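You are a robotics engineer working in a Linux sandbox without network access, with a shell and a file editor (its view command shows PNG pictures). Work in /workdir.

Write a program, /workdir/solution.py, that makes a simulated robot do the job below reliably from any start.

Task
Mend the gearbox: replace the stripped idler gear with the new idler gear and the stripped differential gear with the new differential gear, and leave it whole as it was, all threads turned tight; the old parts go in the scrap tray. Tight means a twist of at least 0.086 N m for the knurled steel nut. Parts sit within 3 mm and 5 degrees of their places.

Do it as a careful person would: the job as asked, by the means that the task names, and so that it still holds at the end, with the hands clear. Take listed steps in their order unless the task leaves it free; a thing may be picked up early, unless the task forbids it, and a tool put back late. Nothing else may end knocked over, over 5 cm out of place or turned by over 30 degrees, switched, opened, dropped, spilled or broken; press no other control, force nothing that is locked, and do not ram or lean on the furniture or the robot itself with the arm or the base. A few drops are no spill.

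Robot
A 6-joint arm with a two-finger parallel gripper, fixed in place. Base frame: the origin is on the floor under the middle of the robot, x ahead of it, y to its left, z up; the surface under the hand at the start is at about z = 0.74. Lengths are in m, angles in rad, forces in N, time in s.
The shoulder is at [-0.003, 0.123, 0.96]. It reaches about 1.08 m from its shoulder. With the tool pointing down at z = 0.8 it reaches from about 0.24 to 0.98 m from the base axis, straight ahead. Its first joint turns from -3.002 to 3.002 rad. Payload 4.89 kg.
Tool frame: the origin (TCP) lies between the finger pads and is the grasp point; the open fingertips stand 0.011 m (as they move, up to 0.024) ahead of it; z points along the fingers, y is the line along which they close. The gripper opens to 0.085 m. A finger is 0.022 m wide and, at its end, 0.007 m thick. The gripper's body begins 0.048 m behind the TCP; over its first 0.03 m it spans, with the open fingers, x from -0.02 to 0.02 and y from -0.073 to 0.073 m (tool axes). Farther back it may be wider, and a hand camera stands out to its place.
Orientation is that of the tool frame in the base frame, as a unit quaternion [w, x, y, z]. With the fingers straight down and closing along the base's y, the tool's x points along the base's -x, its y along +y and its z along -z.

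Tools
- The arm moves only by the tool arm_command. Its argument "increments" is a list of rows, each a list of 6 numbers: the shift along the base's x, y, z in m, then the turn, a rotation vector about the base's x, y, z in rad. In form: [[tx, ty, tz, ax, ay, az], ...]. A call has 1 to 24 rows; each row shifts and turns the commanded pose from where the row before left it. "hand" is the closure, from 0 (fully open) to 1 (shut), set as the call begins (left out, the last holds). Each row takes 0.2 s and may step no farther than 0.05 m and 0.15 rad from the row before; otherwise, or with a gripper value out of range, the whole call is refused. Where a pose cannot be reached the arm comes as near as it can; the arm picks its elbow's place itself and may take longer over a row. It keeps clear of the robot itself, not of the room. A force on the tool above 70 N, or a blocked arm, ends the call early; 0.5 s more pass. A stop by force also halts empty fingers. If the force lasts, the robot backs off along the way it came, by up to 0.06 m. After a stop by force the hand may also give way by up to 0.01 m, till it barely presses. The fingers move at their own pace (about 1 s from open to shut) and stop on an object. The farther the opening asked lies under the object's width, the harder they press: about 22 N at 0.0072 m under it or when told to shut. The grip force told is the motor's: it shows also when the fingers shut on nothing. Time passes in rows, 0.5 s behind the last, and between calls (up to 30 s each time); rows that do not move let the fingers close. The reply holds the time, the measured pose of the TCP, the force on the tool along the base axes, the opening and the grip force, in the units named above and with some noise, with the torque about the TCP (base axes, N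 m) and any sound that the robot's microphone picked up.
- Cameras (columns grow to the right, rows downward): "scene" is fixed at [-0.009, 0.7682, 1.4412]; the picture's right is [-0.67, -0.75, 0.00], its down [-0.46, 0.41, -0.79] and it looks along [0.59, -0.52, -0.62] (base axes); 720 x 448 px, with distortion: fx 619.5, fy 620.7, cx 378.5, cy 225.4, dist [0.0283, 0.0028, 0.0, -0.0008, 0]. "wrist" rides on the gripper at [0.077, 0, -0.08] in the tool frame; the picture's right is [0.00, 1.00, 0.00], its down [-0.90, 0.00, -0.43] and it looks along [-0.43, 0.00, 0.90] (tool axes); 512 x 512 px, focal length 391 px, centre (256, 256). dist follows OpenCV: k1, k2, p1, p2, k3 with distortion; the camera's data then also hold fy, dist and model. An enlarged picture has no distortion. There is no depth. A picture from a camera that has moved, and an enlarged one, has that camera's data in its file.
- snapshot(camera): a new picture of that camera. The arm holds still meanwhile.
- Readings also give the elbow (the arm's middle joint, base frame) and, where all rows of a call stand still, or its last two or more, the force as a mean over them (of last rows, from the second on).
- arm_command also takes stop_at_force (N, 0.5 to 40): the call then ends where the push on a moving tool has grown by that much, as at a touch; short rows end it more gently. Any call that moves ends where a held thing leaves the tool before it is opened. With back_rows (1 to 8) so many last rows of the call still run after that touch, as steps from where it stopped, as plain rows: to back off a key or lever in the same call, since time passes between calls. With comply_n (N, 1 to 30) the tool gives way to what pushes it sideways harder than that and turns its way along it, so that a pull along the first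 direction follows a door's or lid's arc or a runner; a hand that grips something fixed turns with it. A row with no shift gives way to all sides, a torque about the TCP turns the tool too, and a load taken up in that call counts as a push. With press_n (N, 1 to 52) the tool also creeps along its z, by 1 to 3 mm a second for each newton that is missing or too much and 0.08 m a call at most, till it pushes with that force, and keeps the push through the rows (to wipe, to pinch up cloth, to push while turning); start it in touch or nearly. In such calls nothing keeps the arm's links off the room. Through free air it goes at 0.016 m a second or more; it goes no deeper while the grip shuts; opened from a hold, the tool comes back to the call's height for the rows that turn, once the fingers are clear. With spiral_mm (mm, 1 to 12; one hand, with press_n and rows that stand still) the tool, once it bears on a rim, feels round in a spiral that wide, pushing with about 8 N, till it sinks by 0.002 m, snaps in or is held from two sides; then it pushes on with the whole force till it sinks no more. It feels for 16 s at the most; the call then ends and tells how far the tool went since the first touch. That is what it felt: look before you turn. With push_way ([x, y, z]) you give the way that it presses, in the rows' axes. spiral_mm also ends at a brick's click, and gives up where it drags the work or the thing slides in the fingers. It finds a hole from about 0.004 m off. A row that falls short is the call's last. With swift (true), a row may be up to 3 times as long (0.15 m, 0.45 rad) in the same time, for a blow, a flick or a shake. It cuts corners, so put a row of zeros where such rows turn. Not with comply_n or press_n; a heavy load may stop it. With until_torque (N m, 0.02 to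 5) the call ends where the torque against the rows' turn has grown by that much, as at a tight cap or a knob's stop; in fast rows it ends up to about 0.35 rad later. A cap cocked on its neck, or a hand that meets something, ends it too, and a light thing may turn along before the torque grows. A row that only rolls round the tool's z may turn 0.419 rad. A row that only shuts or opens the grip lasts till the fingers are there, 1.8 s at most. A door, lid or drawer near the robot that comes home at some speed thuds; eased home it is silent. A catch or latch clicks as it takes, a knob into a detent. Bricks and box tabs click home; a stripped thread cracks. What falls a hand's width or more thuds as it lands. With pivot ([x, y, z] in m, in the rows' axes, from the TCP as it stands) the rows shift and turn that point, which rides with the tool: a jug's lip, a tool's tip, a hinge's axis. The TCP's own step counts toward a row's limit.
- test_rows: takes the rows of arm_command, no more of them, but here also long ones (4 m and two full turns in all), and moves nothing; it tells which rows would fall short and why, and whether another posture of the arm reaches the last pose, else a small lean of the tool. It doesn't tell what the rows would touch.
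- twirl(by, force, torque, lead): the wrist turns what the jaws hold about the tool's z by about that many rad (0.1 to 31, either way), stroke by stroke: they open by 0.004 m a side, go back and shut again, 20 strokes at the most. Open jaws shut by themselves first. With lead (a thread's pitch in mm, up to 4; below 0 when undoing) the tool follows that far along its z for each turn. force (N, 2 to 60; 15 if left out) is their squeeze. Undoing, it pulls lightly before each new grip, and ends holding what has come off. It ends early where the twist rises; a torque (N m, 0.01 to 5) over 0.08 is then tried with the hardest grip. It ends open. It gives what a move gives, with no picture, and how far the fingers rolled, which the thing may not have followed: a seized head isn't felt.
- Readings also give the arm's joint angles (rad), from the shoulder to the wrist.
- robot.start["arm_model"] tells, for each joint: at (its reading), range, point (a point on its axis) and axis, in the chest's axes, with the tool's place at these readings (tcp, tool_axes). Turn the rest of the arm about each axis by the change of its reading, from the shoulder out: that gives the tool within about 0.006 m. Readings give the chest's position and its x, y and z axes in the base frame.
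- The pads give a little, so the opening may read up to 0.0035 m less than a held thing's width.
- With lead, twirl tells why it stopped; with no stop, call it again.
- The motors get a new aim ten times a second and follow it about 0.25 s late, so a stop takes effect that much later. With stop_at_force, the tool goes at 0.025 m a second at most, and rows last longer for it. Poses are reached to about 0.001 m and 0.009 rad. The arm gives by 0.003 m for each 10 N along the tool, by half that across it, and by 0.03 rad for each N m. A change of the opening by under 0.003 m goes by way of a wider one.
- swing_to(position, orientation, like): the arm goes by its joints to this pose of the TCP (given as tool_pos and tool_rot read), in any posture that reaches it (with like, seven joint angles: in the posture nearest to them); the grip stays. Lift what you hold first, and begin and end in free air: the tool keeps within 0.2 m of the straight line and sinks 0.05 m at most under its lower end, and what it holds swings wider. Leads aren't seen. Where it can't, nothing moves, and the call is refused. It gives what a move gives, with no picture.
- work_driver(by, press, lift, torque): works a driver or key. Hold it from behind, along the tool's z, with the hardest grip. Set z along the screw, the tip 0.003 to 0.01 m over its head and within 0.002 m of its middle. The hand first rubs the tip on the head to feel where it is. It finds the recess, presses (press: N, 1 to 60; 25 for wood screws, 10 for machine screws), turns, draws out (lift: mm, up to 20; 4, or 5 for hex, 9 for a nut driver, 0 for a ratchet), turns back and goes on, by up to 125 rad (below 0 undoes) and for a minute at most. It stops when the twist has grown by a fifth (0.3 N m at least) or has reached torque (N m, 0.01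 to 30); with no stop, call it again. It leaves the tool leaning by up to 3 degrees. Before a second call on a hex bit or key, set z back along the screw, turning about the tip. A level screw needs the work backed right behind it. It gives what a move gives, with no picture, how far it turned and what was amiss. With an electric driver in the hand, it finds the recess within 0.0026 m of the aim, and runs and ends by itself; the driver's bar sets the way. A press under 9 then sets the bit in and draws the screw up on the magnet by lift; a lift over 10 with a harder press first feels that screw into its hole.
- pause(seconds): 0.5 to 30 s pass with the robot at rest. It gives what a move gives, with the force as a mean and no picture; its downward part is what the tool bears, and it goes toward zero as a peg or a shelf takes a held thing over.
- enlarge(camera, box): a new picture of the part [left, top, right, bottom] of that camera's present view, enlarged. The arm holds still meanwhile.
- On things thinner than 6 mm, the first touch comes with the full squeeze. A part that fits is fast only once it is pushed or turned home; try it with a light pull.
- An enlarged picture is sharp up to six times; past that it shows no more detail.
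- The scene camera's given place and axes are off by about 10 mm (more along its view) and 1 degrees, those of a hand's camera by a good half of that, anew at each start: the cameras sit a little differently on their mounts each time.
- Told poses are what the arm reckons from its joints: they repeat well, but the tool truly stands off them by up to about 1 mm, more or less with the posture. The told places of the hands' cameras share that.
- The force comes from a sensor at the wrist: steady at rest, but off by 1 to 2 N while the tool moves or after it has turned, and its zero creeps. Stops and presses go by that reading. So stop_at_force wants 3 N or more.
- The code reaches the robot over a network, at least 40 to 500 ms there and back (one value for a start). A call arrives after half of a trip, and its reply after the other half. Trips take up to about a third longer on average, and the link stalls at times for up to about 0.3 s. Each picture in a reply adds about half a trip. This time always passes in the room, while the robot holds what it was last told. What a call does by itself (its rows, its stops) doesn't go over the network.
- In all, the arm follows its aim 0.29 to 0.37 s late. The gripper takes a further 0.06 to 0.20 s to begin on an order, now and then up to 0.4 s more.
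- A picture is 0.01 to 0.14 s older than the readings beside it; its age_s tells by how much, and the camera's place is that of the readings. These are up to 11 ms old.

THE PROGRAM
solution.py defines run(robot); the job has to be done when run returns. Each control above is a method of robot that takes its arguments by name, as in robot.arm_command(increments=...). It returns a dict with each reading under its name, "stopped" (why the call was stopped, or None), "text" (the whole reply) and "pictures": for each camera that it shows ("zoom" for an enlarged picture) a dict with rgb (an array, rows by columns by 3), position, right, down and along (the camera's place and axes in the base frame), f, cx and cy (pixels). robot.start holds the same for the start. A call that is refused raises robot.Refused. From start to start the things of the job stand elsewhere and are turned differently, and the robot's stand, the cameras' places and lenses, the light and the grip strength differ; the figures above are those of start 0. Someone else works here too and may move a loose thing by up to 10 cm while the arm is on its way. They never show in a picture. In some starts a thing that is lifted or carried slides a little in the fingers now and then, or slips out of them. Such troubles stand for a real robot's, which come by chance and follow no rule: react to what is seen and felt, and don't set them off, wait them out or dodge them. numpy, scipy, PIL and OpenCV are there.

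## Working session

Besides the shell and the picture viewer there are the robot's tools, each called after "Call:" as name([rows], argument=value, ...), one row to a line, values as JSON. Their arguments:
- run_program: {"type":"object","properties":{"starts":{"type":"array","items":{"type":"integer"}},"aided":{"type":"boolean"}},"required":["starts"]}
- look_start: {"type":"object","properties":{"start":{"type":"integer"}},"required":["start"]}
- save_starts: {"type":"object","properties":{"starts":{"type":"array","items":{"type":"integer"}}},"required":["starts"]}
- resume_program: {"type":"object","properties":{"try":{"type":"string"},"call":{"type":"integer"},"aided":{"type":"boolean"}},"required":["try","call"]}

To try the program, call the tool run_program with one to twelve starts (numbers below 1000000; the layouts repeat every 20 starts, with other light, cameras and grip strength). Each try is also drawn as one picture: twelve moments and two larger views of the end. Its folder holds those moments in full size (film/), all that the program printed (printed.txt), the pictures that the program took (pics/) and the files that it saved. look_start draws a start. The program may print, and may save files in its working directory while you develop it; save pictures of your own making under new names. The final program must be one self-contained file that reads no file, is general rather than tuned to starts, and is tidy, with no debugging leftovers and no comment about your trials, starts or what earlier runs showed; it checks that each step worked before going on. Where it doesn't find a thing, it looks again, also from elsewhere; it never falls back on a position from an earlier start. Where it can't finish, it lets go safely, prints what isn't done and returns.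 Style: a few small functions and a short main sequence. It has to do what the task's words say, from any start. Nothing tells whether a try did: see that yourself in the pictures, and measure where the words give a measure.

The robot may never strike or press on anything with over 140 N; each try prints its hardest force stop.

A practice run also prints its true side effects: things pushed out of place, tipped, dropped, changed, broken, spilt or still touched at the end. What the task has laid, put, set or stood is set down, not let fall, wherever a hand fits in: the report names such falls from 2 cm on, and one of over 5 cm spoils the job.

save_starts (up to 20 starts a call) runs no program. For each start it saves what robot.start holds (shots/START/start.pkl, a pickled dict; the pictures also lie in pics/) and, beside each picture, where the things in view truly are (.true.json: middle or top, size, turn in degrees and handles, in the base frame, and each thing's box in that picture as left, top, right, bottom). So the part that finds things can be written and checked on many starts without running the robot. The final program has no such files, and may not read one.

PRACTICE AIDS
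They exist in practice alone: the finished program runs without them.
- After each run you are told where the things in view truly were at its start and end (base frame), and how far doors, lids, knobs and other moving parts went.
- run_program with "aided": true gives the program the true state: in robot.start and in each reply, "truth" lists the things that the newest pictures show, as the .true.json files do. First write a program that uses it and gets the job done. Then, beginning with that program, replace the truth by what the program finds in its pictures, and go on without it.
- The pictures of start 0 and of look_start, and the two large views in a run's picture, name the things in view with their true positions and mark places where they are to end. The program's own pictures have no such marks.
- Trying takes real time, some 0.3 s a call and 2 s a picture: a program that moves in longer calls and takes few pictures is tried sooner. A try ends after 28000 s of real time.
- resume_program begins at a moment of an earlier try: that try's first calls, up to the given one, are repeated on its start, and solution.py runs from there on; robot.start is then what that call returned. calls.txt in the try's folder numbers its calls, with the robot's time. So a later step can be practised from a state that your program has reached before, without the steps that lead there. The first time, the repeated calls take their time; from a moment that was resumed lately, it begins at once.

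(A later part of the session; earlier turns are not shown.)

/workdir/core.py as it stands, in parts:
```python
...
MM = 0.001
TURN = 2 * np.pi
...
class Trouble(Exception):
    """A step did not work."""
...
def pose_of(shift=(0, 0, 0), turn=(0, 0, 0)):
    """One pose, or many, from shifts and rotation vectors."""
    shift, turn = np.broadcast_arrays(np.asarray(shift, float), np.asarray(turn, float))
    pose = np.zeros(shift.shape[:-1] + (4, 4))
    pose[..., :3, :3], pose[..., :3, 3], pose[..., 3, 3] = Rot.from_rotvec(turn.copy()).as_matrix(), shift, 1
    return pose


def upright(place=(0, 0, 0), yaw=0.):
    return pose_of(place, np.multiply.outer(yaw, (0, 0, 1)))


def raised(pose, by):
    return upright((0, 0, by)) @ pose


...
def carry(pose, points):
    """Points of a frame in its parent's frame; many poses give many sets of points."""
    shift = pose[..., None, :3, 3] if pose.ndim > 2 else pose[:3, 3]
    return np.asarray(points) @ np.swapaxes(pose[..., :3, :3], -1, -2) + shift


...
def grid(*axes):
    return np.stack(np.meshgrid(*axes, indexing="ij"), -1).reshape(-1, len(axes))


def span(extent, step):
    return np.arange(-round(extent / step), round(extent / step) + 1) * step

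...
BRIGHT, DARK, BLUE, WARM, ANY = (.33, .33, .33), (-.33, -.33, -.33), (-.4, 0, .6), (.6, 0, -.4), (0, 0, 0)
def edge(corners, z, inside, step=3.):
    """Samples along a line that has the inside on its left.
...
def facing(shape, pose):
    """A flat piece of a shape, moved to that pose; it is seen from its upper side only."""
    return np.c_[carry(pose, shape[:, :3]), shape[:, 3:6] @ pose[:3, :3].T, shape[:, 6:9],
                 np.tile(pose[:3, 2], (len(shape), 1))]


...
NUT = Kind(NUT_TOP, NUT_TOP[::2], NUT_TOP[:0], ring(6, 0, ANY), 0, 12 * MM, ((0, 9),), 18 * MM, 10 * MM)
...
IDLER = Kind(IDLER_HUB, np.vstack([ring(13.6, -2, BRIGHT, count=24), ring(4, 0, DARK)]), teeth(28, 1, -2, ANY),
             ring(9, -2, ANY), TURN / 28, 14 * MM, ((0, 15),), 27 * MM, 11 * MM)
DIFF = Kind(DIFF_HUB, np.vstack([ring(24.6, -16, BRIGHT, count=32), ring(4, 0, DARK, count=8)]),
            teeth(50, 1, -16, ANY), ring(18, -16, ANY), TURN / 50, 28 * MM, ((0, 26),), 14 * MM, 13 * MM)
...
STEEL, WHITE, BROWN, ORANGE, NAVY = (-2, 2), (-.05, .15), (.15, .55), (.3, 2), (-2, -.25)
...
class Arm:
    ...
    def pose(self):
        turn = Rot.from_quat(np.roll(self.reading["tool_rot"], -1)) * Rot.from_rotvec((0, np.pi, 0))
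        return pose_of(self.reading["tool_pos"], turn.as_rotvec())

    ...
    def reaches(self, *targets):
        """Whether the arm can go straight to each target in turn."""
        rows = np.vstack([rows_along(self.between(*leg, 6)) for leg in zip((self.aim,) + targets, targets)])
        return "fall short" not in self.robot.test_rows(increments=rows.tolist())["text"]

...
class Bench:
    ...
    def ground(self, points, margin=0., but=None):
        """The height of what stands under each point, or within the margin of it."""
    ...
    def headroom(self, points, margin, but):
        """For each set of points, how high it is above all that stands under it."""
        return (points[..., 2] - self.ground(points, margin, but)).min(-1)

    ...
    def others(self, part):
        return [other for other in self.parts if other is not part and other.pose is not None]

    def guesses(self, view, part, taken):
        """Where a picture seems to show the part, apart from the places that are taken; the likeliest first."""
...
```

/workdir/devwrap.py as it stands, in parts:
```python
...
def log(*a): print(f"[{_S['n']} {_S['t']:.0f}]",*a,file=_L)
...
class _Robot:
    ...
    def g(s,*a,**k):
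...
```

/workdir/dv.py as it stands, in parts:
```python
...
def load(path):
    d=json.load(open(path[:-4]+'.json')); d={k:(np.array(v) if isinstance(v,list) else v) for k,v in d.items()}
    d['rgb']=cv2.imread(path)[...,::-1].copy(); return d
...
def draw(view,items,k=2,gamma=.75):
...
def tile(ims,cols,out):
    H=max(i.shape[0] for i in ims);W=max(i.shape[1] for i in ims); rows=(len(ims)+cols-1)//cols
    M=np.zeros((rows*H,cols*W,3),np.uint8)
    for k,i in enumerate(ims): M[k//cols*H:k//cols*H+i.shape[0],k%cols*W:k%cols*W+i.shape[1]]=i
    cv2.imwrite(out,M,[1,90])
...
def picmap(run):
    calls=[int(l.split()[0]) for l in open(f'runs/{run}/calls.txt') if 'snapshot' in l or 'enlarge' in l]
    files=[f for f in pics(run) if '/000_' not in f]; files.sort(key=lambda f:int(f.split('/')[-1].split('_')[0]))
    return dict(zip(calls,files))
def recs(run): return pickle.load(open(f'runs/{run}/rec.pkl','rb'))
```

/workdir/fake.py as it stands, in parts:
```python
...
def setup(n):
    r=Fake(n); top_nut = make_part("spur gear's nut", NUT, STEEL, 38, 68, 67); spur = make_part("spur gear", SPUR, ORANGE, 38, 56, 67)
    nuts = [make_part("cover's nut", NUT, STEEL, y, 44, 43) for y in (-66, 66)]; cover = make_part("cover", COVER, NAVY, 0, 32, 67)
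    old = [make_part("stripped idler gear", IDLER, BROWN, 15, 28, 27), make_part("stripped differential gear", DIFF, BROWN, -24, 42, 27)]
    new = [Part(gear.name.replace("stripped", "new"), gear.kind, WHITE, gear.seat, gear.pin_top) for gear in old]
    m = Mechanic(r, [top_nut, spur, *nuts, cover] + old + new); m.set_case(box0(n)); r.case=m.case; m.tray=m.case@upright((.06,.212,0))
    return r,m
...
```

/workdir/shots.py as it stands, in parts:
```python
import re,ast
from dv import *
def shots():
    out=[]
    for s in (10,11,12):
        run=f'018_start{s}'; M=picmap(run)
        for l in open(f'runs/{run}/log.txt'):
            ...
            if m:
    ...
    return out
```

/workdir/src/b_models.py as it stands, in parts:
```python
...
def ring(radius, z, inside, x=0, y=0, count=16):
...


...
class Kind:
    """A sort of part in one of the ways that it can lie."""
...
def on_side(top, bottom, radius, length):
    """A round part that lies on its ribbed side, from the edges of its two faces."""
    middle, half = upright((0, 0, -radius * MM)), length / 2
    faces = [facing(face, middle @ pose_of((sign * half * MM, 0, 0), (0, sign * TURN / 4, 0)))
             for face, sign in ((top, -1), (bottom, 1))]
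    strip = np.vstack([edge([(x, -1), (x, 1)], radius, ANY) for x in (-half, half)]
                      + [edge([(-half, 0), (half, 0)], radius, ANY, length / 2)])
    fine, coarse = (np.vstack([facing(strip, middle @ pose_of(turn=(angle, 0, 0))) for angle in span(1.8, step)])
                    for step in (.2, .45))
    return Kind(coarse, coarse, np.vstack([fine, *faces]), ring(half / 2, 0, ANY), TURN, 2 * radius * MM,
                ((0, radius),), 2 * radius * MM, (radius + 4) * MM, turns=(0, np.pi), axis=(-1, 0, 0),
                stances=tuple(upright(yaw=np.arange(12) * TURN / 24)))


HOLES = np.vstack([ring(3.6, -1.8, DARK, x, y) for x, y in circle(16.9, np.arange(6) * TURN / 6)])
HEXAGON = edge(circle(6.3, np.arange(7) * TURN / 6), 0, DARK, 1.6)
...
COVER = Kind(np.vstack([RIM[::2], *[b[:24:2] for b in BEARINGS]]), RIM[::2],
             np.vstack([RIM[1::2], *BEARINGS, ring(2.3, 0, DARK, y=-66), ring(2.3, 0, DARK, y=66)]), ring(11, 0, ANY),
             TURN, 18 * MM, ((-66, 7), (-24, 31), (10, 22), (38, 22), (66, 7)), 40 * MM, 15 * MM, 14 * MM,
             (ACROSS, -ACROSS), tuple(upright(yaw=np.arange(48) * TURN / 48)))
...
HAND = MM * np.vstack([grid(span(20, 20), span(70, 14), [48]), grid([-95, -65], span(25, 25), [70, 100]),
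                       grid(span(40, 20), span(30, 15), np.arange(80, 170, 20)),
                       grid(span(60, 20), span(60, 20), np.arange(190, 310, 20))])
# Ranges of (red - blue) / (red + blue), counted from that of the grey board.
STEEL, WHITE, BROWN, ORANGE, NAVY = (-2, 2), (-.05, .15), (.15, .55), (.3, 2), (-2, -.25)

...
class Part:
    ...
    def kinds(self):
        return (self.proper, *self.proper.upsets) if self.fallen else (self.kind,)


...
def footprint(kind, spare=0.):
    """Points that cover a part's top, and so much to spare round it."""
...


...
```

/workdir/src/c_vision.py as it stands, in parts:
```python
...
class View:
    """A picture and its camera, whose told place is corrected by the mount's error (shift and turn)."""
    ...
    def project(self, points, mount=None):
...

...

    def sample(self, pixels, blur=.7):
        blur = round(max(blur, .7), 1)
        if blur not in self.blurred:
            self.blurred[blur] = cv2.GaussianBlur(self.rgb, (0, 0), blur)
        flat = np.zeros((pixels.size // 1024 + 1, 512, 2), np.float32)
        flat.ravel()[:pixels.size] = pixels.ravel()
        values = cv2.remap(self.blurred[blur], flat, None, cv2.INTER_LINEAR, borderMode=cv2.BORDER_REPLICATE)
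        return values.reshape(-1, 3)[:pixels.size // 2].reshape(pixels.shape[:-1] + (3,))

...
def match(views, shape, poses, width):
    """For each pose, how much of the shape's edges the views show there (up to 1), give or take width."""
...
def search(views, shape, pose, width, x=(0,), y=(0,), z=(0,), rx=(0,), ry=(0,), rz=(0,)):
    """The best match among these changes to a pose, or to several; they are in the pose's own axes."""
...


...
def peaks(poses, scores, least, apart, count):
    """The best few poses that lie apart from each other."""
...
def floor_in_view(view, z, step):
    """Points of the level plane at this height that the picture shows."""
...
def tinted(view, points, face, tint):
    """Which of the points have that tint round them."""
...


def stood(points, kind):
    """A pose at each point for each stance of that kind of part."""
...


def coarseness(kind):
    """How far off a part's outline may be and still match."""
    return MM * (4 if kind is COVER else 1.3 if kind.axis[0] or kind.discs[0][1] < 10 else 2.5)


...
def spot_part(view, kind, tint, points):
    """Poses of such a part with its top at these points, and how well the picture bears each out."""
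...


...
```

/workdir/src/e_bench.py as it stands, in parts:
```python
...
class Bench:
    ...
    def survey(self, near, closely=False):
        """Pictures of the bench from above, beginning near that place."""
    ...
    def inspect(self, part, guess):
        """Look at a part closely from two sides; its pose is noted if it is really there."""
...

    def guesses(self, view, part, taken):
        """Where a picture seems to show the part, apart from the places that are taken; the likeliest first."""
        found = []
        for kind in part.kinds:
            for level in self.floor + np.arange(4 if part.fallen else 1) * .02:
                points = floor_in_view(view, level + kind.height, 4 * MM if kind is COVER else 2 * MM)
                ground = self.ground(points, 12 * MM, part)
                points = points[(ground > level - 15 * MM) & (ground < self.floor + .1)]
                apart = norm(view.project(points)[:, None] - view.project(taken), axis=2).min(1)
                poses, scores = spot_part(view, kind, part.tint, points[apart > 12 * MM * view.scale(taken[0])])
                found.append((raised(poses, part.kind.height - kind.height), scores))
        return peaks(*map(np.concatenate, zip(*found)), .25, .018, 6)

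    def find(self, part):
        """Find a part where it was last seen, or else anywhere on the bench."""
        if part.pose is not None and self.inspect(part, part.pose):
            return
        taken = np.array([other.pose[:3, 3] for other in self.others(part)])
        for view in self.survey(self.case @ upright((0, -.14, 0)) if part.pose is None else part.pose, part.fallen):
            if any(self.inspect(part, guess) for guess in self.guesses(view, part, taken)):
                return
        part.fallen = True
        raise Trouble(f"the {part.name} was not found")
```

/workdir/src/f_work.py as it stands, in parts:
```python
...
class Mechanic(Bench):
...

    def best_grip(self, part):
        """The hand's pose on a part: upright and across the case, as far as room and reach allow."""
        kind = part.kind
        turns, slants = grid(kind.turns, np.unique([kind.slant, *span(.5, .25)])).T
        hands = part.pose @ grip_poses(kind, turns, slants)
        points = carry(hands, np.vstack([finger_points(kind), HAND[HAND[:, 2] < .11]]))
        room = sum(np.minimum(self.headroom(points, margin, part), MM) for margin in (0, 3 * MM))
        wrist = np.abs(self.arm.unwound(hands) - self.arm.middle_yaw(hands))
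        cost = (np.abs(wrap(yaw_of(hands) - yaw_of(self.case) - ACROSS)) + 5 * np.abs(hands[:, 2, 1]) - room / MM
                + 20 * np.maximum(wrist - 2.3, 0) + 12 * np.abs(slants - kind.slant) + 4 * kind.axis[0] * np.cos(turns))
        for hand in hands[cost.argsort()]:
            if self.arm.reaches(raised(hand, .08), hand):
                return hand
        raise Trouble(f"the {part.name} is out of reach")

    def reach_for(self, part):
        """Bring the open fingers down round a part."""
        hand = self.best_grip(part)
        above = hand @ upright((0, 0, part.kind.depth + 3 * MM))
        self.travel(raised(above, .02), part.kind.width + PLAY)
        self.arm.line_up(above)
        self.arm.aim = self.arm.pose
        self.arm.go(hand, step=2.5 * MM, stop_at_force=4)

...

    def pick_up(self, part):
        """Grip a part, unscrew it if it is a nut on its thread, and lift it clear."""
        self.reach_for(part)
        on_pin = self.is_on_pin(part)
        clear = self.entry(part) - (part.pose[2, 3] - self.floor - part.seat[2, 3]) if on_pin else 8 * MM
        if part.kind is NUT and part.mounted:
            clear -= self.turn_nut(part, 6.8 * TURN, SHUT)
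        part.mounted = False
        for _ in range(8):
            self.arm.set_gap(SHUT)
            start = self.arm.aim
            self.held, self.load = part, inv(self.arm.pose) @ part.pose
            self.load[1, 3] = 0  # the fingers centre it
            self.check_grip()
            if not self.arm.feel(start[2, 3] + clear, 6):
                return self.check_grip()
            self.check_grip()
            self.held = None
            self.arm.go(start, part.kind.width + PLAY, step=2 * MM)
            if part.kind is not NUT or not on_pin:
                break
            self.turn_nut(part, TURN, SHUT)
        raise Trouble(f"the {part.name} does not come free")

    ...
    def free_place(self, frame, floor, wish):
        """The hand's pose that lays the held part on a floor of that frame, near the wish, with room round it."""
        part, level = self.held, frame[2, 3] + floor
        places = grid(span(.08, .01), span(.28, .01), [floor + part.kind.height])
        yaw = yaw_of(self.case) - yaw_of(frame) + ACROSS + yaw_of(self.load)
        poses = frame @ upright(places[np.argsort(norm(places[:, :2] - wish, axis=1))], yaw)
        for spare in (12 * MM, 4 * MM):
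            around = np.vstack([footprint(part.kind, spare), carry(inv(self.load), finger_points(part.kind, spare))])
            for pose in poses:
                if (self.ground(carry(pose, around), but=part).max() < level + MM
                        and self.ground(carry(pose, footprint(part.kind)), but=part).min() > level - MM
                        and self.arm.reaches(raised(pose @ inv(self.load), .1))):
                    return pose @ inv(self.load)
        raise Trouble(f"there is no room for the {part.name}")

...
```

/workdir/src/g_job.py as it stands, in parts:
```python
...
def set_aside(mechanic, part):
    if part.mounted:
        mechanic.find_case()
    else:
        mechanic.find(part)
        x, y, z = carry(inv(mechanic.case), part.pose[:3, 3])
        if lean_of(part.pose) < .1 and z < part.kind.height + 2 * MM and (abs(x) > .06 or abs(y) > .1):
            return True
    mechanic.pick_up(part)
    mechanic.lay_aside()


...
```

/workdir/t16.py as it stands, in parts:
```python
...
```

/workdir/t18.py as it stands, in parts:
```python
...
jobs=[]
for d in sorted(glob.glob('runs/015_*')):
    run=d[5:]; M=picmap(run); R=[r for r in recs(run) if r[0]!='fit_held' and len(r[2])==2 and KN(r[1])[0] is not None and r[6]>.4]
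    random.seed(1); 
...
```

```bash
cd /workdir && python3 - <<'E'
p='src/b_models.py'; s=open(p).read()
s=s.replace("return (self.proper, *self.proper.upsets) if self.fallen else (self.kind,)","return (self.proper, *self.proper.upsets) if self.fallen and not self.mounted else (self.kind,)")
open(p,'w').write(s)
p='src/f_work.py'; s=open(p).read()
s=s.replace('''    def best_grip(self, part):
        """The hand's pose on a part: upright and across the case, as far as room and reach allow."""
        kind = part.kind
        turns, slants = grid(kind.turns, np.unique([kind.slant, *span(.5, .25)])).T''','''    def best_grip(self, part, slant):
        """The hand's pose on a part: at that slant and across the case, as far as room and reach allow."""
        kind = part.kind
        turns, slants = grid(kind.turns, np.unique([slant, *span(.5, .25)])).T''')
s=s.replace("12 * np.abs(slants - kind.slant)","12 * np.abs(slants - slant)")
s=s.replace('''    def reach_for(self, part):
        """Bring the open fingers down round a part."""
        hand = self.best_grip(part)''','''    def reach_for(self, part, slant=0.):
        """Bring the open fingers down round a part."""
        hand = self.best_grip(part, slant)''')
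s=s.replace('''    def pick_up(self, part):
        """Grip a part, unscrew it if it is a nut on its thread, and lift it clear."""
        self.reach_for(part)''','''    def pick_up(self, part, slant=0.):
        """Grip a part, unscrew it if it is a nut on its thread, and lift it clear."""
        self.reach_for(part, slant)''')
s=s.replace('''            for pose in poses:
                if (self.ground(carry(pose, around), but=part).max() < level + MM
                        and self.ground(carry(pose, footprint(part.kind)), but=part).min() > level - MM
                        and self.arm.reaches(raised(pose @ inv(self.load), .1))):
                    return pose @ inv(self.load)
''','''            for pose, hand in zip(poses, poses @ inv(self.load)):
                if (self.ground(carry(pose, around), but=part).max() < level + MM
                        and self.ground(carry(pose, footprint(part.kind)), but=part).min() > level - MM
                        and self.headroom(carry(hand, HAND), 10 * MM, part) > 0
                        and self.arm.reaches(raised(hand, .1))):
                    return hand
''')
open(p,'w').write(s)
p='src/g_job.py'; s=open(p).read()
s=s.replace('''    mechanic.pick_up(part)
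    if part.kind is part.proper and lean_of''','''    mechanic.pick_up(part, part.kind.slant)
    if part.kind is part.proper and lean_of''')
open(p,'w').write(s)
E
./build.sh dev
cat > t19.py <<'E'
from shots import *
from multiprocessing import Pool
import fake,time
jobs=[]
for s in (10,11,12):
    run=f'018_start{s}'; M=picmap(run); txt=open(f'runs/{run}/log.txt').read()
    m=re.search(r'SHOT .*? \[.*?\] \[.*?\] \S+ \S+ (\[.*?\]) (\S+)',txt); mount=np.array(ast.literal_eval(m[1])); grey=float(m[2]); seen=set()
    for m in re.finditer(r'\[(\d+) \d+\] WHERE (.*?) (\[.*?\]) (\S+) (\S+)',txt):
        if float(m[5])>20 and m[3] not in seen: seen.add(m[3]); jobs.append((s,M[int(m[1])],mount,grey,m[2],np.array(ast.literal_eval(m[3])),m[5]))
def one(j):
    s,f,mount,grey,name,c,tilt=j; r,m=fake.setup(s); part=[p for p in m.parts if p.name==name][0]; part.fallen=True; part.mounted=False; part.pose=None
    v=View(load(f),mount,grey); taken=np.array([o.pose[:3,3] for o in m.others(part)]); t=time.time()
    G=m.guesses(v,part,taken)
    return f"{s} {name[:12]:12} {tilt:4} {time.time()-t:.0f}s "+' '.join(str(((g[:3,3]-(c[0],c[1],.749+part.kind.height))*1e3).round().astype(int).tolist()) for g in G)
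with Pool(2) as p:
    for t in p.map(one,jobs): print(t)
E
OMP_NUM_THREADS=1 timeout 560 python3 t19.py
```

```text
10 new differen 90   10s [-7, 3, 0] [-17, -13, 0] [-33, 71, 0]
10 new differen 139  10s [-9, 3, 0]
10 spur gear's  90   7s [19, 63, 0] [3, -5, 0] [-21, 209, 0] [-55, -11, 0] [209, -21, 0] [-75, 75, 0]
10 spur gear's  180  7s [0, 0, 0] [24, 66, 0] [-54, -10, 0] [210, -18, 0] [-18, 216, 0] [-74, 80, 0]
10 spur gear's  90   7s [21, 67, 0] [-77, 79, 0] [-3, -3, 0] [-19, 213, 0] [207, -17, 0] [-55, -7, 0]
10 spur gear    180  0s [-1, -1, 0]
11 new idler ge 90   5s [-158, -147, 0] [-184, -187, 0] [126, -17, 0] [100, -4, 40] [-172, -169, 0] [112, -9, 20]
11 new idler ge 180  5s [1, -1, 0] [-169, -149, 0] [-153, -137, 0] [-181, -177, 0] [114, -7, 20] [100, 0, 40]
11 new differen 139  6s [9, 1, 0] [-139, -182, 0] [-159, -160, 0] [-127, -168, 0]
11 spur gear's  90   9s [77, -99, 0] [37, -101, 0] [127, -76, 0] [115, -63, 20] [-151, -6, 0] [-153, -130, 0]
11 spur gear's  180  10s [0, 0, 0] [96, -104, 0] [132, -67, 20] [58, -106, 0] [-152, -137, 0] [-168, -85, 0]
11 spur gear's  90   7s [79, -102, 0] [-97, -38, 0] [41, -104, 0] [131, -79, 0] [115, -64, 20] [-147, -129, 0]
12 new idler ge 90   5s [142, -145, 0] [158, -155, 0] [0, 1, 0] [174, -165, 0] [174, 183, 0] [116, -129, 0]
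12 new idler ge 180  5s [0, -1, 0] [147, -147, 0] [165, -159, 0] [131, -137, 0] [175, 183, 0] [179, -173, 0]
12 new differen 139  10s [-4, 8, 0] [155, -142, 0] [-75, 110, 0] [157, 172, 0] [139, -132, 0] [137, -112, 0]
12 spur gear's  90   6s [137, -144, 0] [27, 118, 20] [36, 130, 0] [153, -154, 0] [165, 174, 0] [169, -164, 0]
12 spur gear's  180  7s [-1, 0, 0] [57, 116, 0] [19, 148, 0] [147, -144, 0] [11, 134, 20] [165, -156, 0]
12 spur gear's  90   6s [2, 0, 0] [146, -144, 0] [36, 132, 0] [27, 120, 20] [162, -154, 0] [184, -168, 0]
12 spur gear    180  0s [-1, 0, 0]
```

```bash
cd /workdir && cat >> t19.py <<'E'
E
sed -i 's/^    return f"{s} {name\[:12\]:12}.*/    im=draw(v,[],k=1); [cv2.putText(im,str(i),tuple(v.project(g[:3,3]).astype(int).tolist()),0,.6,(0,0,255),2) for i,g in enumerate(G)]\n    return f"{s} {name[:12]:12} {tilt:4} {time.time()-t:.0f}s "+" ".join(str(((g[:3,3]-(c[0],c[1],.749+part.kind.height))*1e3).round().astype(int).tolist()) for g in G),im/' t19.py
python3 - <<'E'
s=open('/workdir/t19.py').read()
s=s.replace('''    for t in p.map(one,jobs): print(t)''','''    R=p.map(one,[j for j in jobs if len(sys.argv)>1 or j[-1]=='90'])
for t,_ in R: print(t)
tile([im for t,im in R][:9],3,'v/a.jpg')''')
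open('/workdir/t19.py','w').write(s)
E
OMP_NUM_THREADS=1 timeout 560 python3 t19.py
```

```text
10 new differen 90   9s [-7, 3, 0] [-17, -13, 0] [-33, 71, 0]
10 spur gear's  90   7s [19, 63, 0] [3, -5, 0] [-21, 209, 0] [-55, -11, 0] [209, -21, 0] [-75, 75, 0]
10 spur gear's  90   6s [21, 67, 0] [-77, 79, 0] [-3, -3, 0] [-19, 213, 0] [207, -17, 0] [-55, -7, 0]
11 new idler ge 90   4s [-158, -147, 0] [-184, -187, 0] [126, -17, 0] [100, -4, 40] [-172, -169, 0] [112, -9, 20]
11 spur gear's  90   8s [77, -99, 0] [37, -101, 0] [127, -76, 0] [115, -63, 20] [-151, -6, 0] [-153, -130, 0]
11 spur gear's  90   9s [79, -102, 0] [-97, -38, 0] [41, -104, 0] [131, -79, 0] [115, -64, 20] [-147, -129, 0]
12 new idler ge 90   5s [142, -145, 0] [158, -155, 0] [0, 1, 0] [174, -165, 0] [174, 183, 0] [116, -129, 0]
12 spur gear's  90   7s [137, -144, 0] [27, 118, 20] [36, 130, 0] [153, -154, 0] [165, 174, 0] [169, -164, 0]
12 spur gear's  90   7s [2, 0, 0] [146, -144, 0] [36, 132, 0] [27, 120, 20] [162, -154, 0] [184, -168, 0]
```

View /workdir/v/a.jpg

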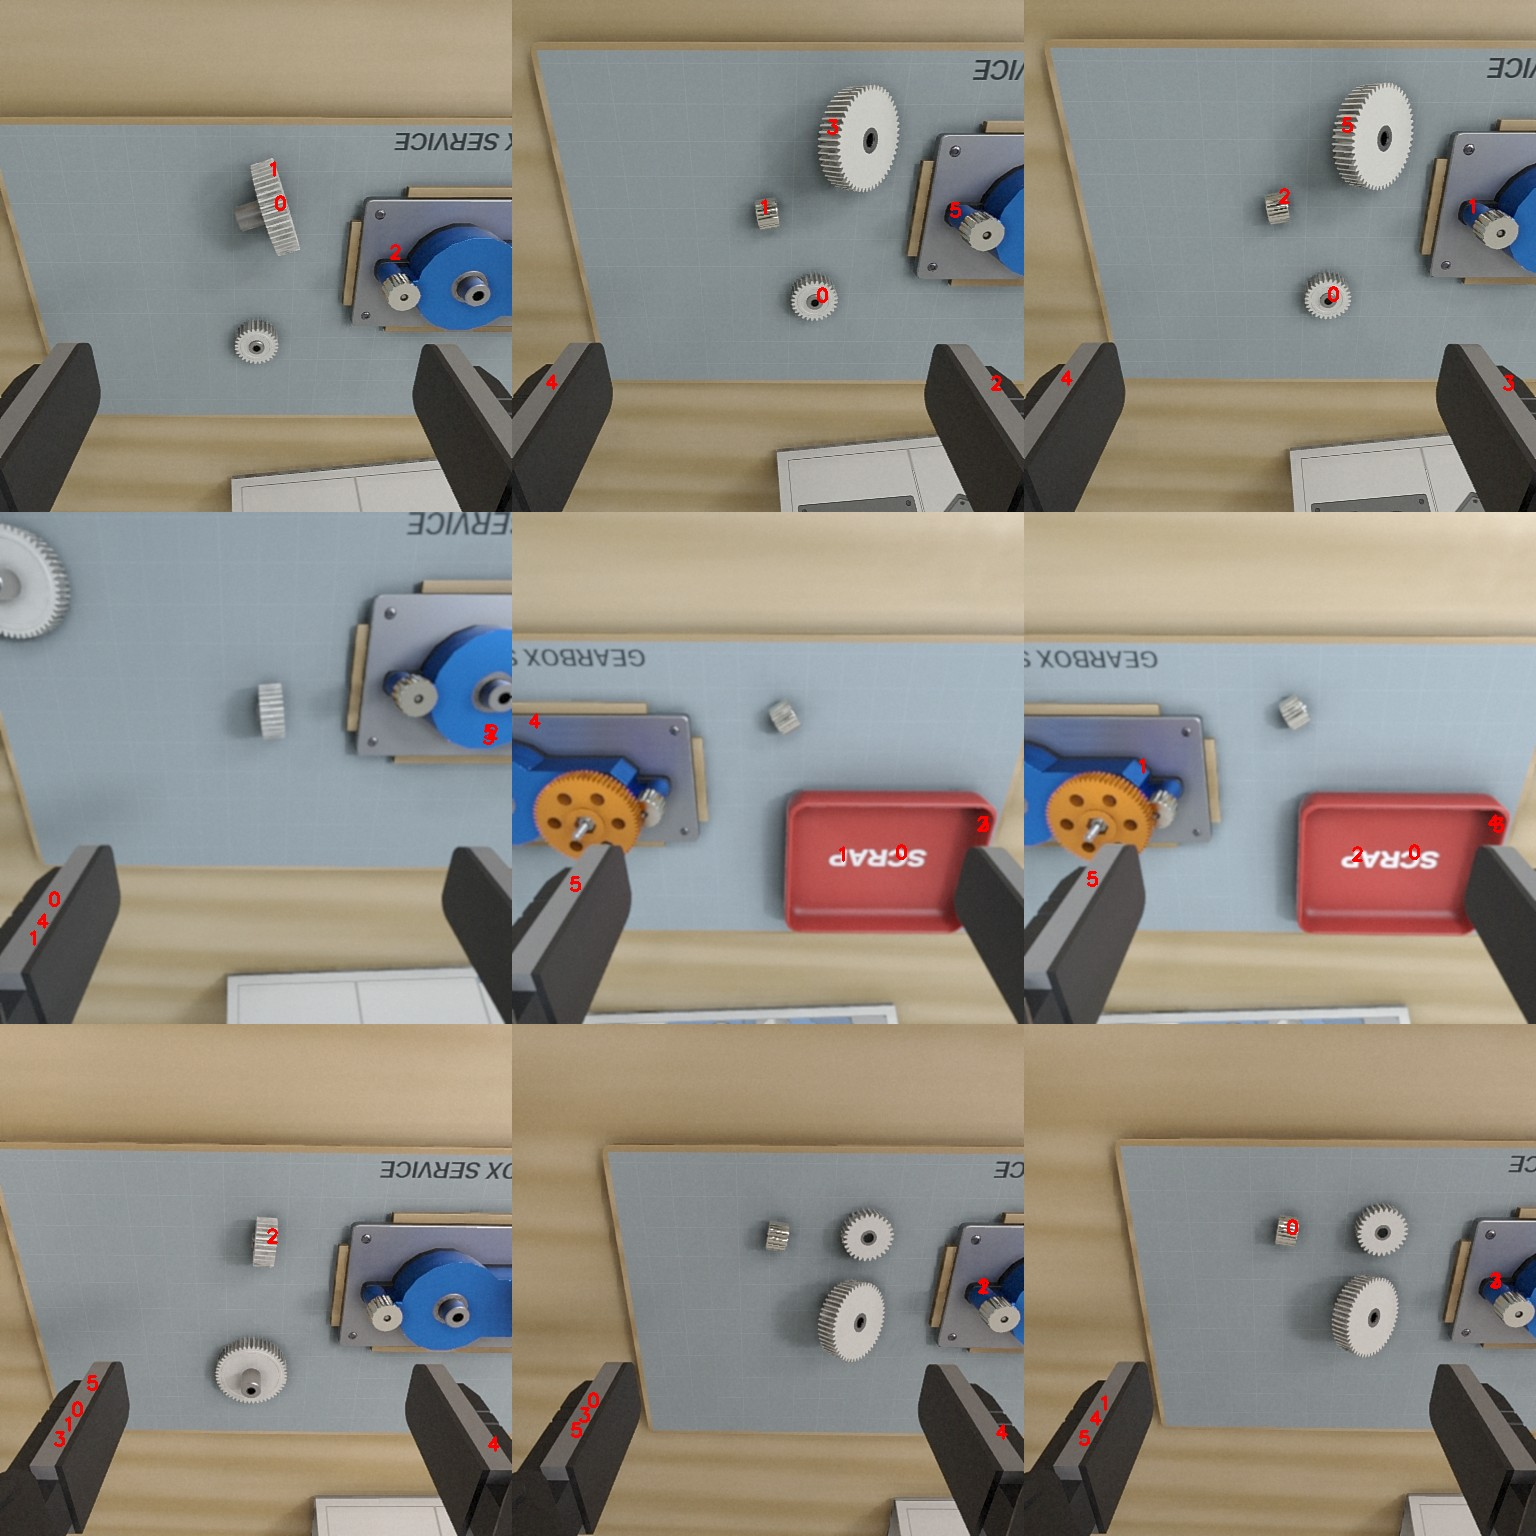

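```bash
cd /workdir && python3 - <<'E'
import re,glob,ast,numpy as np
for f in sorted(glob.glob('runs/*/log.txt')):
    L=open(f).read().split('\n')
    for i,l in enumerate(L):
        if 'STOP' in l and re.search('left|slip|leave|lost|gone',l):
            m=re.search(r'\((-?[\d.]+) (-?[\d.]+) ([\d.]+) y',l)
            step=[x for x in L[:i] if 'STEP' in x]
            T=[x for x in L[i:i+40] if '   T ' in x][:2]
            print(f[5:-8],l.split(']')[0],step[-1].split('STEP')[1] if step else '',m.groups() if m else '',' | '.join(re.sub(r'.*   T ','',t) for t in T))
E
```

```text
015_start10 [757 1772  fit spur gear's nut ('340.3', '508.3', '811.5') knurled steel nut [0.335, 0.503, 0.755] yaw 151.0 tilt 0 | knurled steel nut [0.203, 0.708, 0.832] yaw 151.0 tilt 1
015_start12 [83 190  set_aside spur gear ('614.2', '-62.2', '788.7') spur gear [0.606, -0.063, 0.754] yaw -91.0 tilt 0
015_start16 [388 801  fit cover's nut ('330.6', '624.5', '852.7') knurled steel nut [0.341, 0.619, 0.755] yaw -177.0 tilt 0 | knurled steel nut [0.184, 0.727, 0.831] yaw -178.0 tilt 0
015_start5 [273 619  scrap stripped differential gear ('778.7', '-251.2', '866.6') stripped differential gear [0.705, -0.313, 0.781] yaw -134.0 tilt 27
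015_start7 [395 814  fit cover's nut ('191.9', '-544.1', '811.2') knurled steel nut [0.193, -0.527, 0.758] yaw -4.0 tilt 90 | gearbox leaflet [0.341, -0.928, 0.873] yaw -174.0 tilt 0
015_start7 [449 909  fit cover's nut ('207.3', '-638.9', '851.4') knurled steel nut [0.212, -0.602, 0.755] yaw -64.0 tilt 180 | knurled steel nut [0.385, -0.594, 0.83] yaw -64.0 tilt 179
018_start10 [57 92  locate new differential gear ('363.0', '596.2', '828.5') idler gear [0.376, 0.618, 0.756] yaw 175.0 tilt 0 | differential gear [0.302, 0.548, 0.773] yaw -117.0 tilt 90
018_start10 [259 501  set_aside spur gear's nut ('356.1', '552.7', '853.7') knurled steel nut [0.358, 0.555, 0.758] yaw 55.0 tilt 90 | spur gear [0.407, 0.546, 0.754] yaw -45.0 tilt 0
```

```bash
cd /workdir && cat > t20.py <<'E'
from shots import *
from multiprocessing import Pool
import fake,time
jobs=[]
for s in (10,11,12):
    run=f'018_start{s}'; M=picmap(run); txt=open(f'runs/{run}/log.txt').read()
    m=re.search(r'SHOT .*? \[.*?\] \[.*?\] \S+ \S+ (\[.*?\]) (\S+)',txt); mount=np.array(ast.literal_eval(m[1])); grey=float(m[2]); seen=set()
    for m in re.finditer(r'\[(\d+) \d+\] WHERE (.*?) (\[.*?\]) (\S+) (\S+)',txt):
        if m[5]=='90' and m[3] not in seen: seen.add(m[3]); jobs.append((s,M[int(m[1])],mount,grey,m[2],np.array(ast.literal_eval(m[3])),m[5]))
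def outlines(radius,length):
    middle, half = upright((0, 0, -radius * MM)), length / 2
    def band(pieces,ang=1.8,step=.45): return np.vstack([facing(np.vstack(pieces), middle @ pose_of(turn=(a, 0, 0))) for a in span(ang, step)])
    ends=lambda col:[edge([(half,-1),(half,1)],radius,col),edge([(-half,1),(-half,-1)],radius,col)]
    ribs=[edge([(-half, 0), (half, 0)], radius, ANY, length / 2)]
    side=lambda col,r:np.vstack([edge([(-half,-r),(half,-r)],-radius,col,3),edge([(half,r),(-half,r)],-radius,col,3)])
    return {'old':(band(ends(ANY)+ribs),1.3),'endsA':(band(ends(ANY),1.4,.35),1.3),'endsB':(band(ends(BRIGHT),1.4,.35),1.3),
      'boxA':(np.vstack([band(ends(ANY),1.05,.35),side(ANY,radius)]),1.5),'boxB':(np.vstack([band(ends(BRIGHT),1.05,.35),side(BRIGHT,radius)]),1.5),
      'boxA2':(np.vstack([band(ends(ANY),1.05,.35),side(ANY,radius)]),2.2),'boxB2':(np.vstack([band(ends(BRIGHT),1.05,.35),side(BRIGHT,radius)]),2.2)}
def one(j):
    s,f,mount,grey,name,c,tilt=j; K=(NUT if 'nut' in name else IDLER if 'idler' in name else DIFF).upsets[1]
    v=View(load(f),mount,grey); pts=floor_in_view(v,.749+K.height,2*MM); px=v.project(pts)
    pts=pts[~((px[:,1]>325)&(np.abs(px[:,0]-256)>135))&(norm(pts[:,:2]-c[:2],axis=1)<.16)]
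    tint=np.median(v.tint(carry(upright((*c[:2],.749+K.height)),K.face[:,:3])))
    pts=pts[tinted(v,pts,K.face,(-.15,.3) if 'nut' in name else WHITE)]
    poses=stood(pts,K); out=[]
    for k,(shape,w) in outlines(K.discs[0][1],12).items():
        sc=match([v],shape,poses,w*MM); near=norm(poses[:,:2,3]-c[:2],axis=1)<.01; best=sc[near].max()
        out.append(f"{k} {best:.2f}#{len(peaks(poses[norm(poses[:,:2,3]-c[:2],axis=1)>.02],sc[norm(poses[:,:2,3]-c[:2],axis=1)>.02],best,.018,40))}")
    return f"{s} {name[:8]:8} t{tint:.2f} "+' '.join(out)
with Pool(2) as p:
    for t in p.map(one,jobs): print(t)
T=[]
for d in sorted(glob.glob('runs/015_*')):
    run=d[5:]; M=picmap(run); g=float(re.search(r'CAL \[.*?\] (\S+)',open(d+'/log.txt').read(),re.S)[1])
    for r in recs(run):
        if 'nut' in r[1] and r[0]!='fit_held' and len(r[2])==2 and r[6]>.4:
            T.append(np.median([View(load(M[p]),r[3],g).tint(carry(r[5],NUT.face[:,:3])) for p in r[2]]))
print(len(T),np.percentile(T,[0,5,50,95,100]))
E
OMP_NUM_THREADS=1 timeout 560 python3 t20.py
```

```text
10 new diff t0.05 old 0.32#0 endsA 0.53#0 endsB 0.43#0 boxA 0.40#0 boxB 0.36#0 boxA2 0.42#0 boxB2 0.41#0
10 spur gea t0.12 old 0.29#2 endsA 0.47#3 endsB 0.46#1 boxA 0.48#0 boxB 0.48#0 boxA2 0.41#0 boxB2 0.42#0
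10 spur gea t0.12 old 0.32#0 endsA 0.36#16 endsB 0.28#17 boxA 0.37#0 boxB 0.32#0 boxA2 0.39#1 boxB2 0.35#0
11 new idle t0.07 old 0.26#2 endsA 0.50#2 endsB 0.50#1 boxA 0.46#0 boxB 0.46#0 boxA2 0.50#0 boxB2 0.50#0
11 spur gea t0.11 old 0.26#7 endsA 0.35#23 endsB 0.26#13 boxA 0.39#0 boxB 0.26#1 boxA2 0.37#1 boxB2 0.29#0
11 spur gea t0.11 old 0.32#2 endsA 0.32#29 endsB 0.20#34 boxA 0.37#1 boxB 0.30#0 boxA2 0.36#1 boxB2 0.31#0
12 new idle t0.07 old 0.36#0 endsA 0.51#0 endsB 0.51#0 boxA 0.45#0 boxB 0.45#0 boxA2 0.50#0 boxB2 0.50#0
12 spur gea t0.12 old 0.31#0 endsA 0.37#13 endsB 0.25#18 boxA 0.35#1 boxB 0.33#0 boxA2 0.39#2 boxB2 0.33#0
12 spur gea t0.12 old 0.40#0 endsA 0.43#8 endsB 0.37#2 boxA 0.46#0 boxB 0.43#0 boxA2 0.46#0 boxB2 0.44#0
133 [0.1115 0.1137 0.1217 0.1376 0.1504]
```

```bash
cd /workdir && python3 - <<'E'
p='src/b_models.py'; s=open(p).read()
a=s.index("    strip = np.vstack([edge([(x, -1), (x, 1)]"); b=s.index("HOLES = np")
s=s[:a]+'''    ends = np.vstack([edge([(x, -1), (x, 1)], radius, ANY) for x in (-half, half)])
    ribbed = np.vstack([ends, edge([(-half, 0), (half, 0)], radius, ANY, half)])
    fine, coarse = (np.vstack([facing(strip, middle @ pose_of(turn=(angle, 0, 0))) for angle in angles])
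                    for strip, angles in ((ribbed, span(1.8, .14)), (ends, span(1.05, .35))))
    outline = np.vstack([coarse, *[edge([(-half, y), (half, y)], -radius, ANY) for y in (-radius, radius)]])
    return Kind(fine, outline, np.vstack(faces), ring(half / 2, 0, ANY), TURN, 2 * radius * MM, ((0, radius),),
                2 * radius * MM, (radius + 4) * MM, turns=(0, np.pi), axis=(-1, 0, 0),
                stances=tuple(upright(yaw=np.arange(12) * TURN / 24)))


'''+s[b:]
s=s.replace("STEEL, WHITE, BROWN, ORANGE, NAVY = (-2, 2),","STEEL, WHITE, BROWN, ORANGE, NAVY = (-.1, .35),")
open(p,'w').write(s)
p='src/c_vision.py'; s=open(p).read()
s=s.replace("return MM * (4 if kind is COVER else 1.3 if kind.axis[0] or kind.discs[0][1] < 10 else 2.5)","return MM * (4 if kind is COVER else 1.4 if kind.discs[0][1] < 10 else 2.5)")
s=s.replace('''    def sample(self, pixels, blur=.7):''','''    def beside(self, things, points):
        """Those of the points that none of the things, each given by points, hides."""
        mask = np.zeros(self.rgb.shape[:2], np.uint8)
        for thing in things:
            cv2.fillConvexPoly(mask, cv2.convexHull(self.project(thing).astype(np.int32)), 1)
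        columns, rows = self.project(points).astype(int).T
        return points[mask[rows, columns] == 0]

    def sample(self, pixels, blur=.7):''')
open(p,'w').write(s)
p='src/e_bench.py'; s=open(p).read()
a=s.index("    def guesses(self"); b=s.index("        part.fallen = True\n        raise Trouble(f\"the {part.name} was not found\")")
s=s[:a]+'''    def guesses(self, view, part):
        """Where a picture seems to show the part, the likeliest first; one that fell is likelier near its drop."""
        things = [carry(view.told @ inv(self.camera), FINGER * (1, side, 1)) for side in (-1, 1)]
        things += [carry(other.pose, ring(12, 0, ANY)[:, :3]) for other in self.others(part)]
        found = []
        for kind in part.kinds:
            for level in self.floor + np.arange(4 if part.fallen else 1) * .02:
                points = view.beside(things, floor_in_view(view, level + kind.height, 4 * MM if kind is COVER else 2 * MM))
                ground = self.ground(points, 12 * MM, part)
                poses, scores = spot_part(view, kind, part.tint, points[(ground > level - 15 * MM) & (ground < level + .1)])
                if part.fallen and part.pose is not None:
                    scores += .1 * np.exp(-norm(poses[:, :2, 3] - part.pose[:2, 3], axis=1) / .05)
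                found.append((raised(poses, part.kind.height - kind.height), scores))
        return peaks(*map(np.concatenate, zip(*found)), .25, .018, 6)

    def find(self, part):
        """Find a part where it was last seen, or else anywhere on the bench."""
        if part.pose is not None and self.inspect(part, part.pose):
            return
        for view in self.survey(self.case @ upright((0, -.14, 0)) if part.pose is None else part.pose, part.fallen):
            if any(self.inspect(part, guess) for guess in self.guesses(view, part)):
                return
'''+s[b:]
open(p,'w').write(s)
p='src/b_models.py'; s=open(p).read()
s=s.replace('''# Ranges of (red - blue)''','''FINGER = MM * grid([-13, 13], [40, 70], [-13, 35])  # the corners of an open finger
# Ranges of (red - blue)''')
open(p,'w').write(s)
E
./build.sh dev; sed -i 's/G=m.guesses(v,part,taken)/part.pose=upright(c+(.02,-.02,0)); G=m.guesses(v,part)/' t19.py
sed -i 's/im=draw(v,\[\],k=1);/im=draw(v,[],k=1); [cv2.polylines(im,[cv2.convexHull(v.project(carry(v.told@inv(m.camera),FINGER*(1,sd,1))).astype(np.int32))],True,(0,255,0)) for sd in (-1,1)];/' t19.py
OMP_NUM_THREADS=1 timeout 560 python3 t19.py all;  OMP_NUM_THREADS=1 python3 t16.py | cut -c1-175 | sed 's/np.float64//g'; OMP_NUM_THREADS=1 timeout 560 python3 t19.py >/dev/null
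```

```text
10 new differen 90   6s [-11, -1, 0] [-53, 91, 40] [-52, 110, 20] [-95, 37, 0] [-53, 131, 0] [13, -13, 0]
10 new differen 139  6s [-9, 3, 0] [-2, 86, 0] [-49, 84, 40] [18, 2, 0] [-90, 30, 0] [-5, 69, 20]
10 spur gear's  90   4s [-1, -1, 0] [19, 63, 0] [-119, 67, 0] [-112, 57, 20] [-45, 3, 0] [-75, 75, 0]
10 spur gear's  180  4s [0, 0, 0] [24, 66, 0] [-116, 70, 0] [-138, 32, 0] [-108, 59, 20] [-54, -10, 0]
10 spur gear's  90   3s [21, 67, 0] [-1, -1, 0] [-51, -3, 0] [-135, 27, 0] [-110, 58, 20] [-127, 55, 0]
10 spur gear    180  0s [-1, -1, 0]
11 new idler ge 90   2s [2, 1, 0] [116, -11, 20] [68, 53, 0] [130, -19, 0] [62, 55, 20] [96, 55, 20]
11 new idler ge 180  3s [1, -1, 0] [45, 3, 0] [66, 57, 20] [73, 37, 0] [-17, -5, 0] [131, -15, 0]
11 new differen 139  4s [9, 1, 0] [-9, -16, 0] [-19, 0, 0] [45, 34, 0] [-67, -36, 0] [29, 0, 0]
11 spur gear's  90   4s [37, -101, 0] [1, 0, 0] [77, -99, 0] [-133, 36, 0] [-87, 36, 0] [-81, -48, 0]
11 spur gear's  180  4s [0, 0, 0] [-138, 29, 0] [96, -104, 0] [56, -108, 0] [-132, -37, 40] [12, -139, 20]
11 spur gear's  90   4s [77, -103, 0] [1, 1, 0] [41, -104, 0] [-101, -41, 0] [-77, -40, 20] [95, -102, 0]
12 new idler ge 90   2s [-2, 1, 0] [106, -15, 0] [35, 59, 40] [-48, 121, 0] [102, 3, 0] [16, -21, 0]
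12 new idler ge 180  2s [0, -1, 0] [38, 63, 40] [107, -3, 0] [-43, 93, 0] [-35, 127, 0] [3, -19, 0]
12 new differen 139  7s [-4, 8, 0] [-91, 100, 0] [11, -8, 0] [-8, 80, 40] [5, -26, 0] [-57, 92, 0]
12 spur gear's  90   5s [40, 128, 40] [-3, 0, 0] [54, 144, 20] [-43, 128, 0] [-1, 62, 0] [63, 64, 0]
12 spur gear's  180  3s [-1, 0, 0] [87, 48, 0] [23, 48, 0] [-25, 136, 0] [65, 122, 0] [79, 92, 20]
12 spur gear's  90   3s [2, 0, 0] [40, 130, 40] [66, 66, 0] [54, 146, 20] [82, 56, 0] [-2, 130, 20]
12 spur gear    180  0s [-1, 0, 0]
10 new differen   90 yaw -117 0.03(1.5s) 0.05(3.5s) 0.53(3.0s) err [-7.3  3.4  0.2] tilt 90 az -26 two ways [(0.54), (0.36)]
10 new differen  139 yaw  170 0.11(0.9s) 0.63(1.2s) 0.08(0.8s) err [ 0.1 -0.8 -0.1] tilt 139 az -38
10 spur gear's    90 yaw -125 0.20(0.3s) 0.16(0.6s) 0.65(2.2s) err [-0.1 -0.5 -0.7] tilt 90 az -35 two ways [(0.64), (0.62)]
10 spur gear's   180 yaw  161 0.43(0.3s) 0.56(0.3s) 0.16(0.9s) err [ 0.4 -0.7 -0.5] tilt 179 az -116
10 spur gear's    90 yaw   56 0.19(0.9s) 0.21(0.6s) 0.66(2.5s) err [-0.2 -0.5 -0.3] tilt 90 az -34 two ways [(0.66), (0.66)]
10 spur gear     180 yaw  -27 0.58(2.9s) 0.17(3.3s) err [-0.1 -0.8  1.5] tilt 0 az -96
11 new idler ge   90 yaw   95 0.04(1.4s) 0.06(1.0s) 0.52(1.0s) err [ 1.5 -1.4 -0.9] tilt 90 az -177 two ways [(0.58), (0.45)]
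11 new idler ge  180 yaw   16 0.32(2.1s) 0.77(1.1s) 0.15(2.1s) err [-0.1 -0.5 -0.4] tilt 179 az -113
11 new differen  139 yaw  -70 0.08(0.8s) 0.67(1.6s) 0.05(1.9s) err [ 0.6 -0.  -0.7] tilt 139 az -177
11 spur gear's    90 yaw  123 0.14(0.9s) 0.15(0.8s) 0.58(2.8s) err [-0.2 -0.2 -2.2] tilt 90 az 34 two ways [(0.61), (0.6)]
11 spur gear's   180 yaw  166 0.34(0.9s) 0.48(0.8s) 0.12(2.8s) err [ 0.1 -0.3 -0.8] tilt 179 az 89
11 spur gear's    90 yaw  123 0.14(0.9s) 0.15(0.6s) 0.58(2.2s) err [ 0.5 -0.1 -1.2] tilt 90 az -147 two ways [(0.59), (0.58)]
11 spur gear's     0 yaw   47 0.51(0.3s) 0.44(0.3s) 0.10(0.9s) err [ 0.4 -0.4 -0.5] tilt 1 az -91
12 new idler ge   90 yaw  176 0.04(0.6s) 0.06(0.6s) 0.30(0.8s) err [-4.1 -2.8 10.6] tilt 92 az -92 two ways [(0.3), (0.31)]
12 new idler ge  180 yaw -149 0.31(1.7s) 0.69(1.6s) 0.12(2.0s) err [-0.6 -0.1 -0.1] tilt 179 az -158
12 new differen  139 yaw   32 0.13(2.5s) 0.63(2.7s) 0.04(0.9s) err [-0.5 -0.9  0.1] tilt 139 az -76
12 spur gear's    90 yaw   -9 0.18(0.7s) 0.20(0.6s) 0.62(1.1s) err [-0.5 -0.8 -0.2] tilt 90 az 81 two ways [(0.62), (0.62)]
12 spur gear's   180 yaw   36 0.34(1.0s) 0.50(0.8s) 0.12(1.4s) err [-0.1 -0.3 -0. ] tilt 179 az -173
12 spur gear's    90 yaw  171 0.13(0.7s) 0.13(0.6s) 0.65(2.8s) err [ 0.5 -0.2 -0.2] tilt 90 az 81 two ways [(0.65), (0.63)]
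12 spur gear's     0 yaw  116 0.56(0.6s) 0.46(0.4s) 0.13(1.0s) err [-0.2 -0.2  0.6] tilt 3 az 8
12 spur gear     180 yaw -103 0.62(1.2s) 0.64(1.2s) err [-0.1 -0.4  0.5] tilt 180 az -144
```

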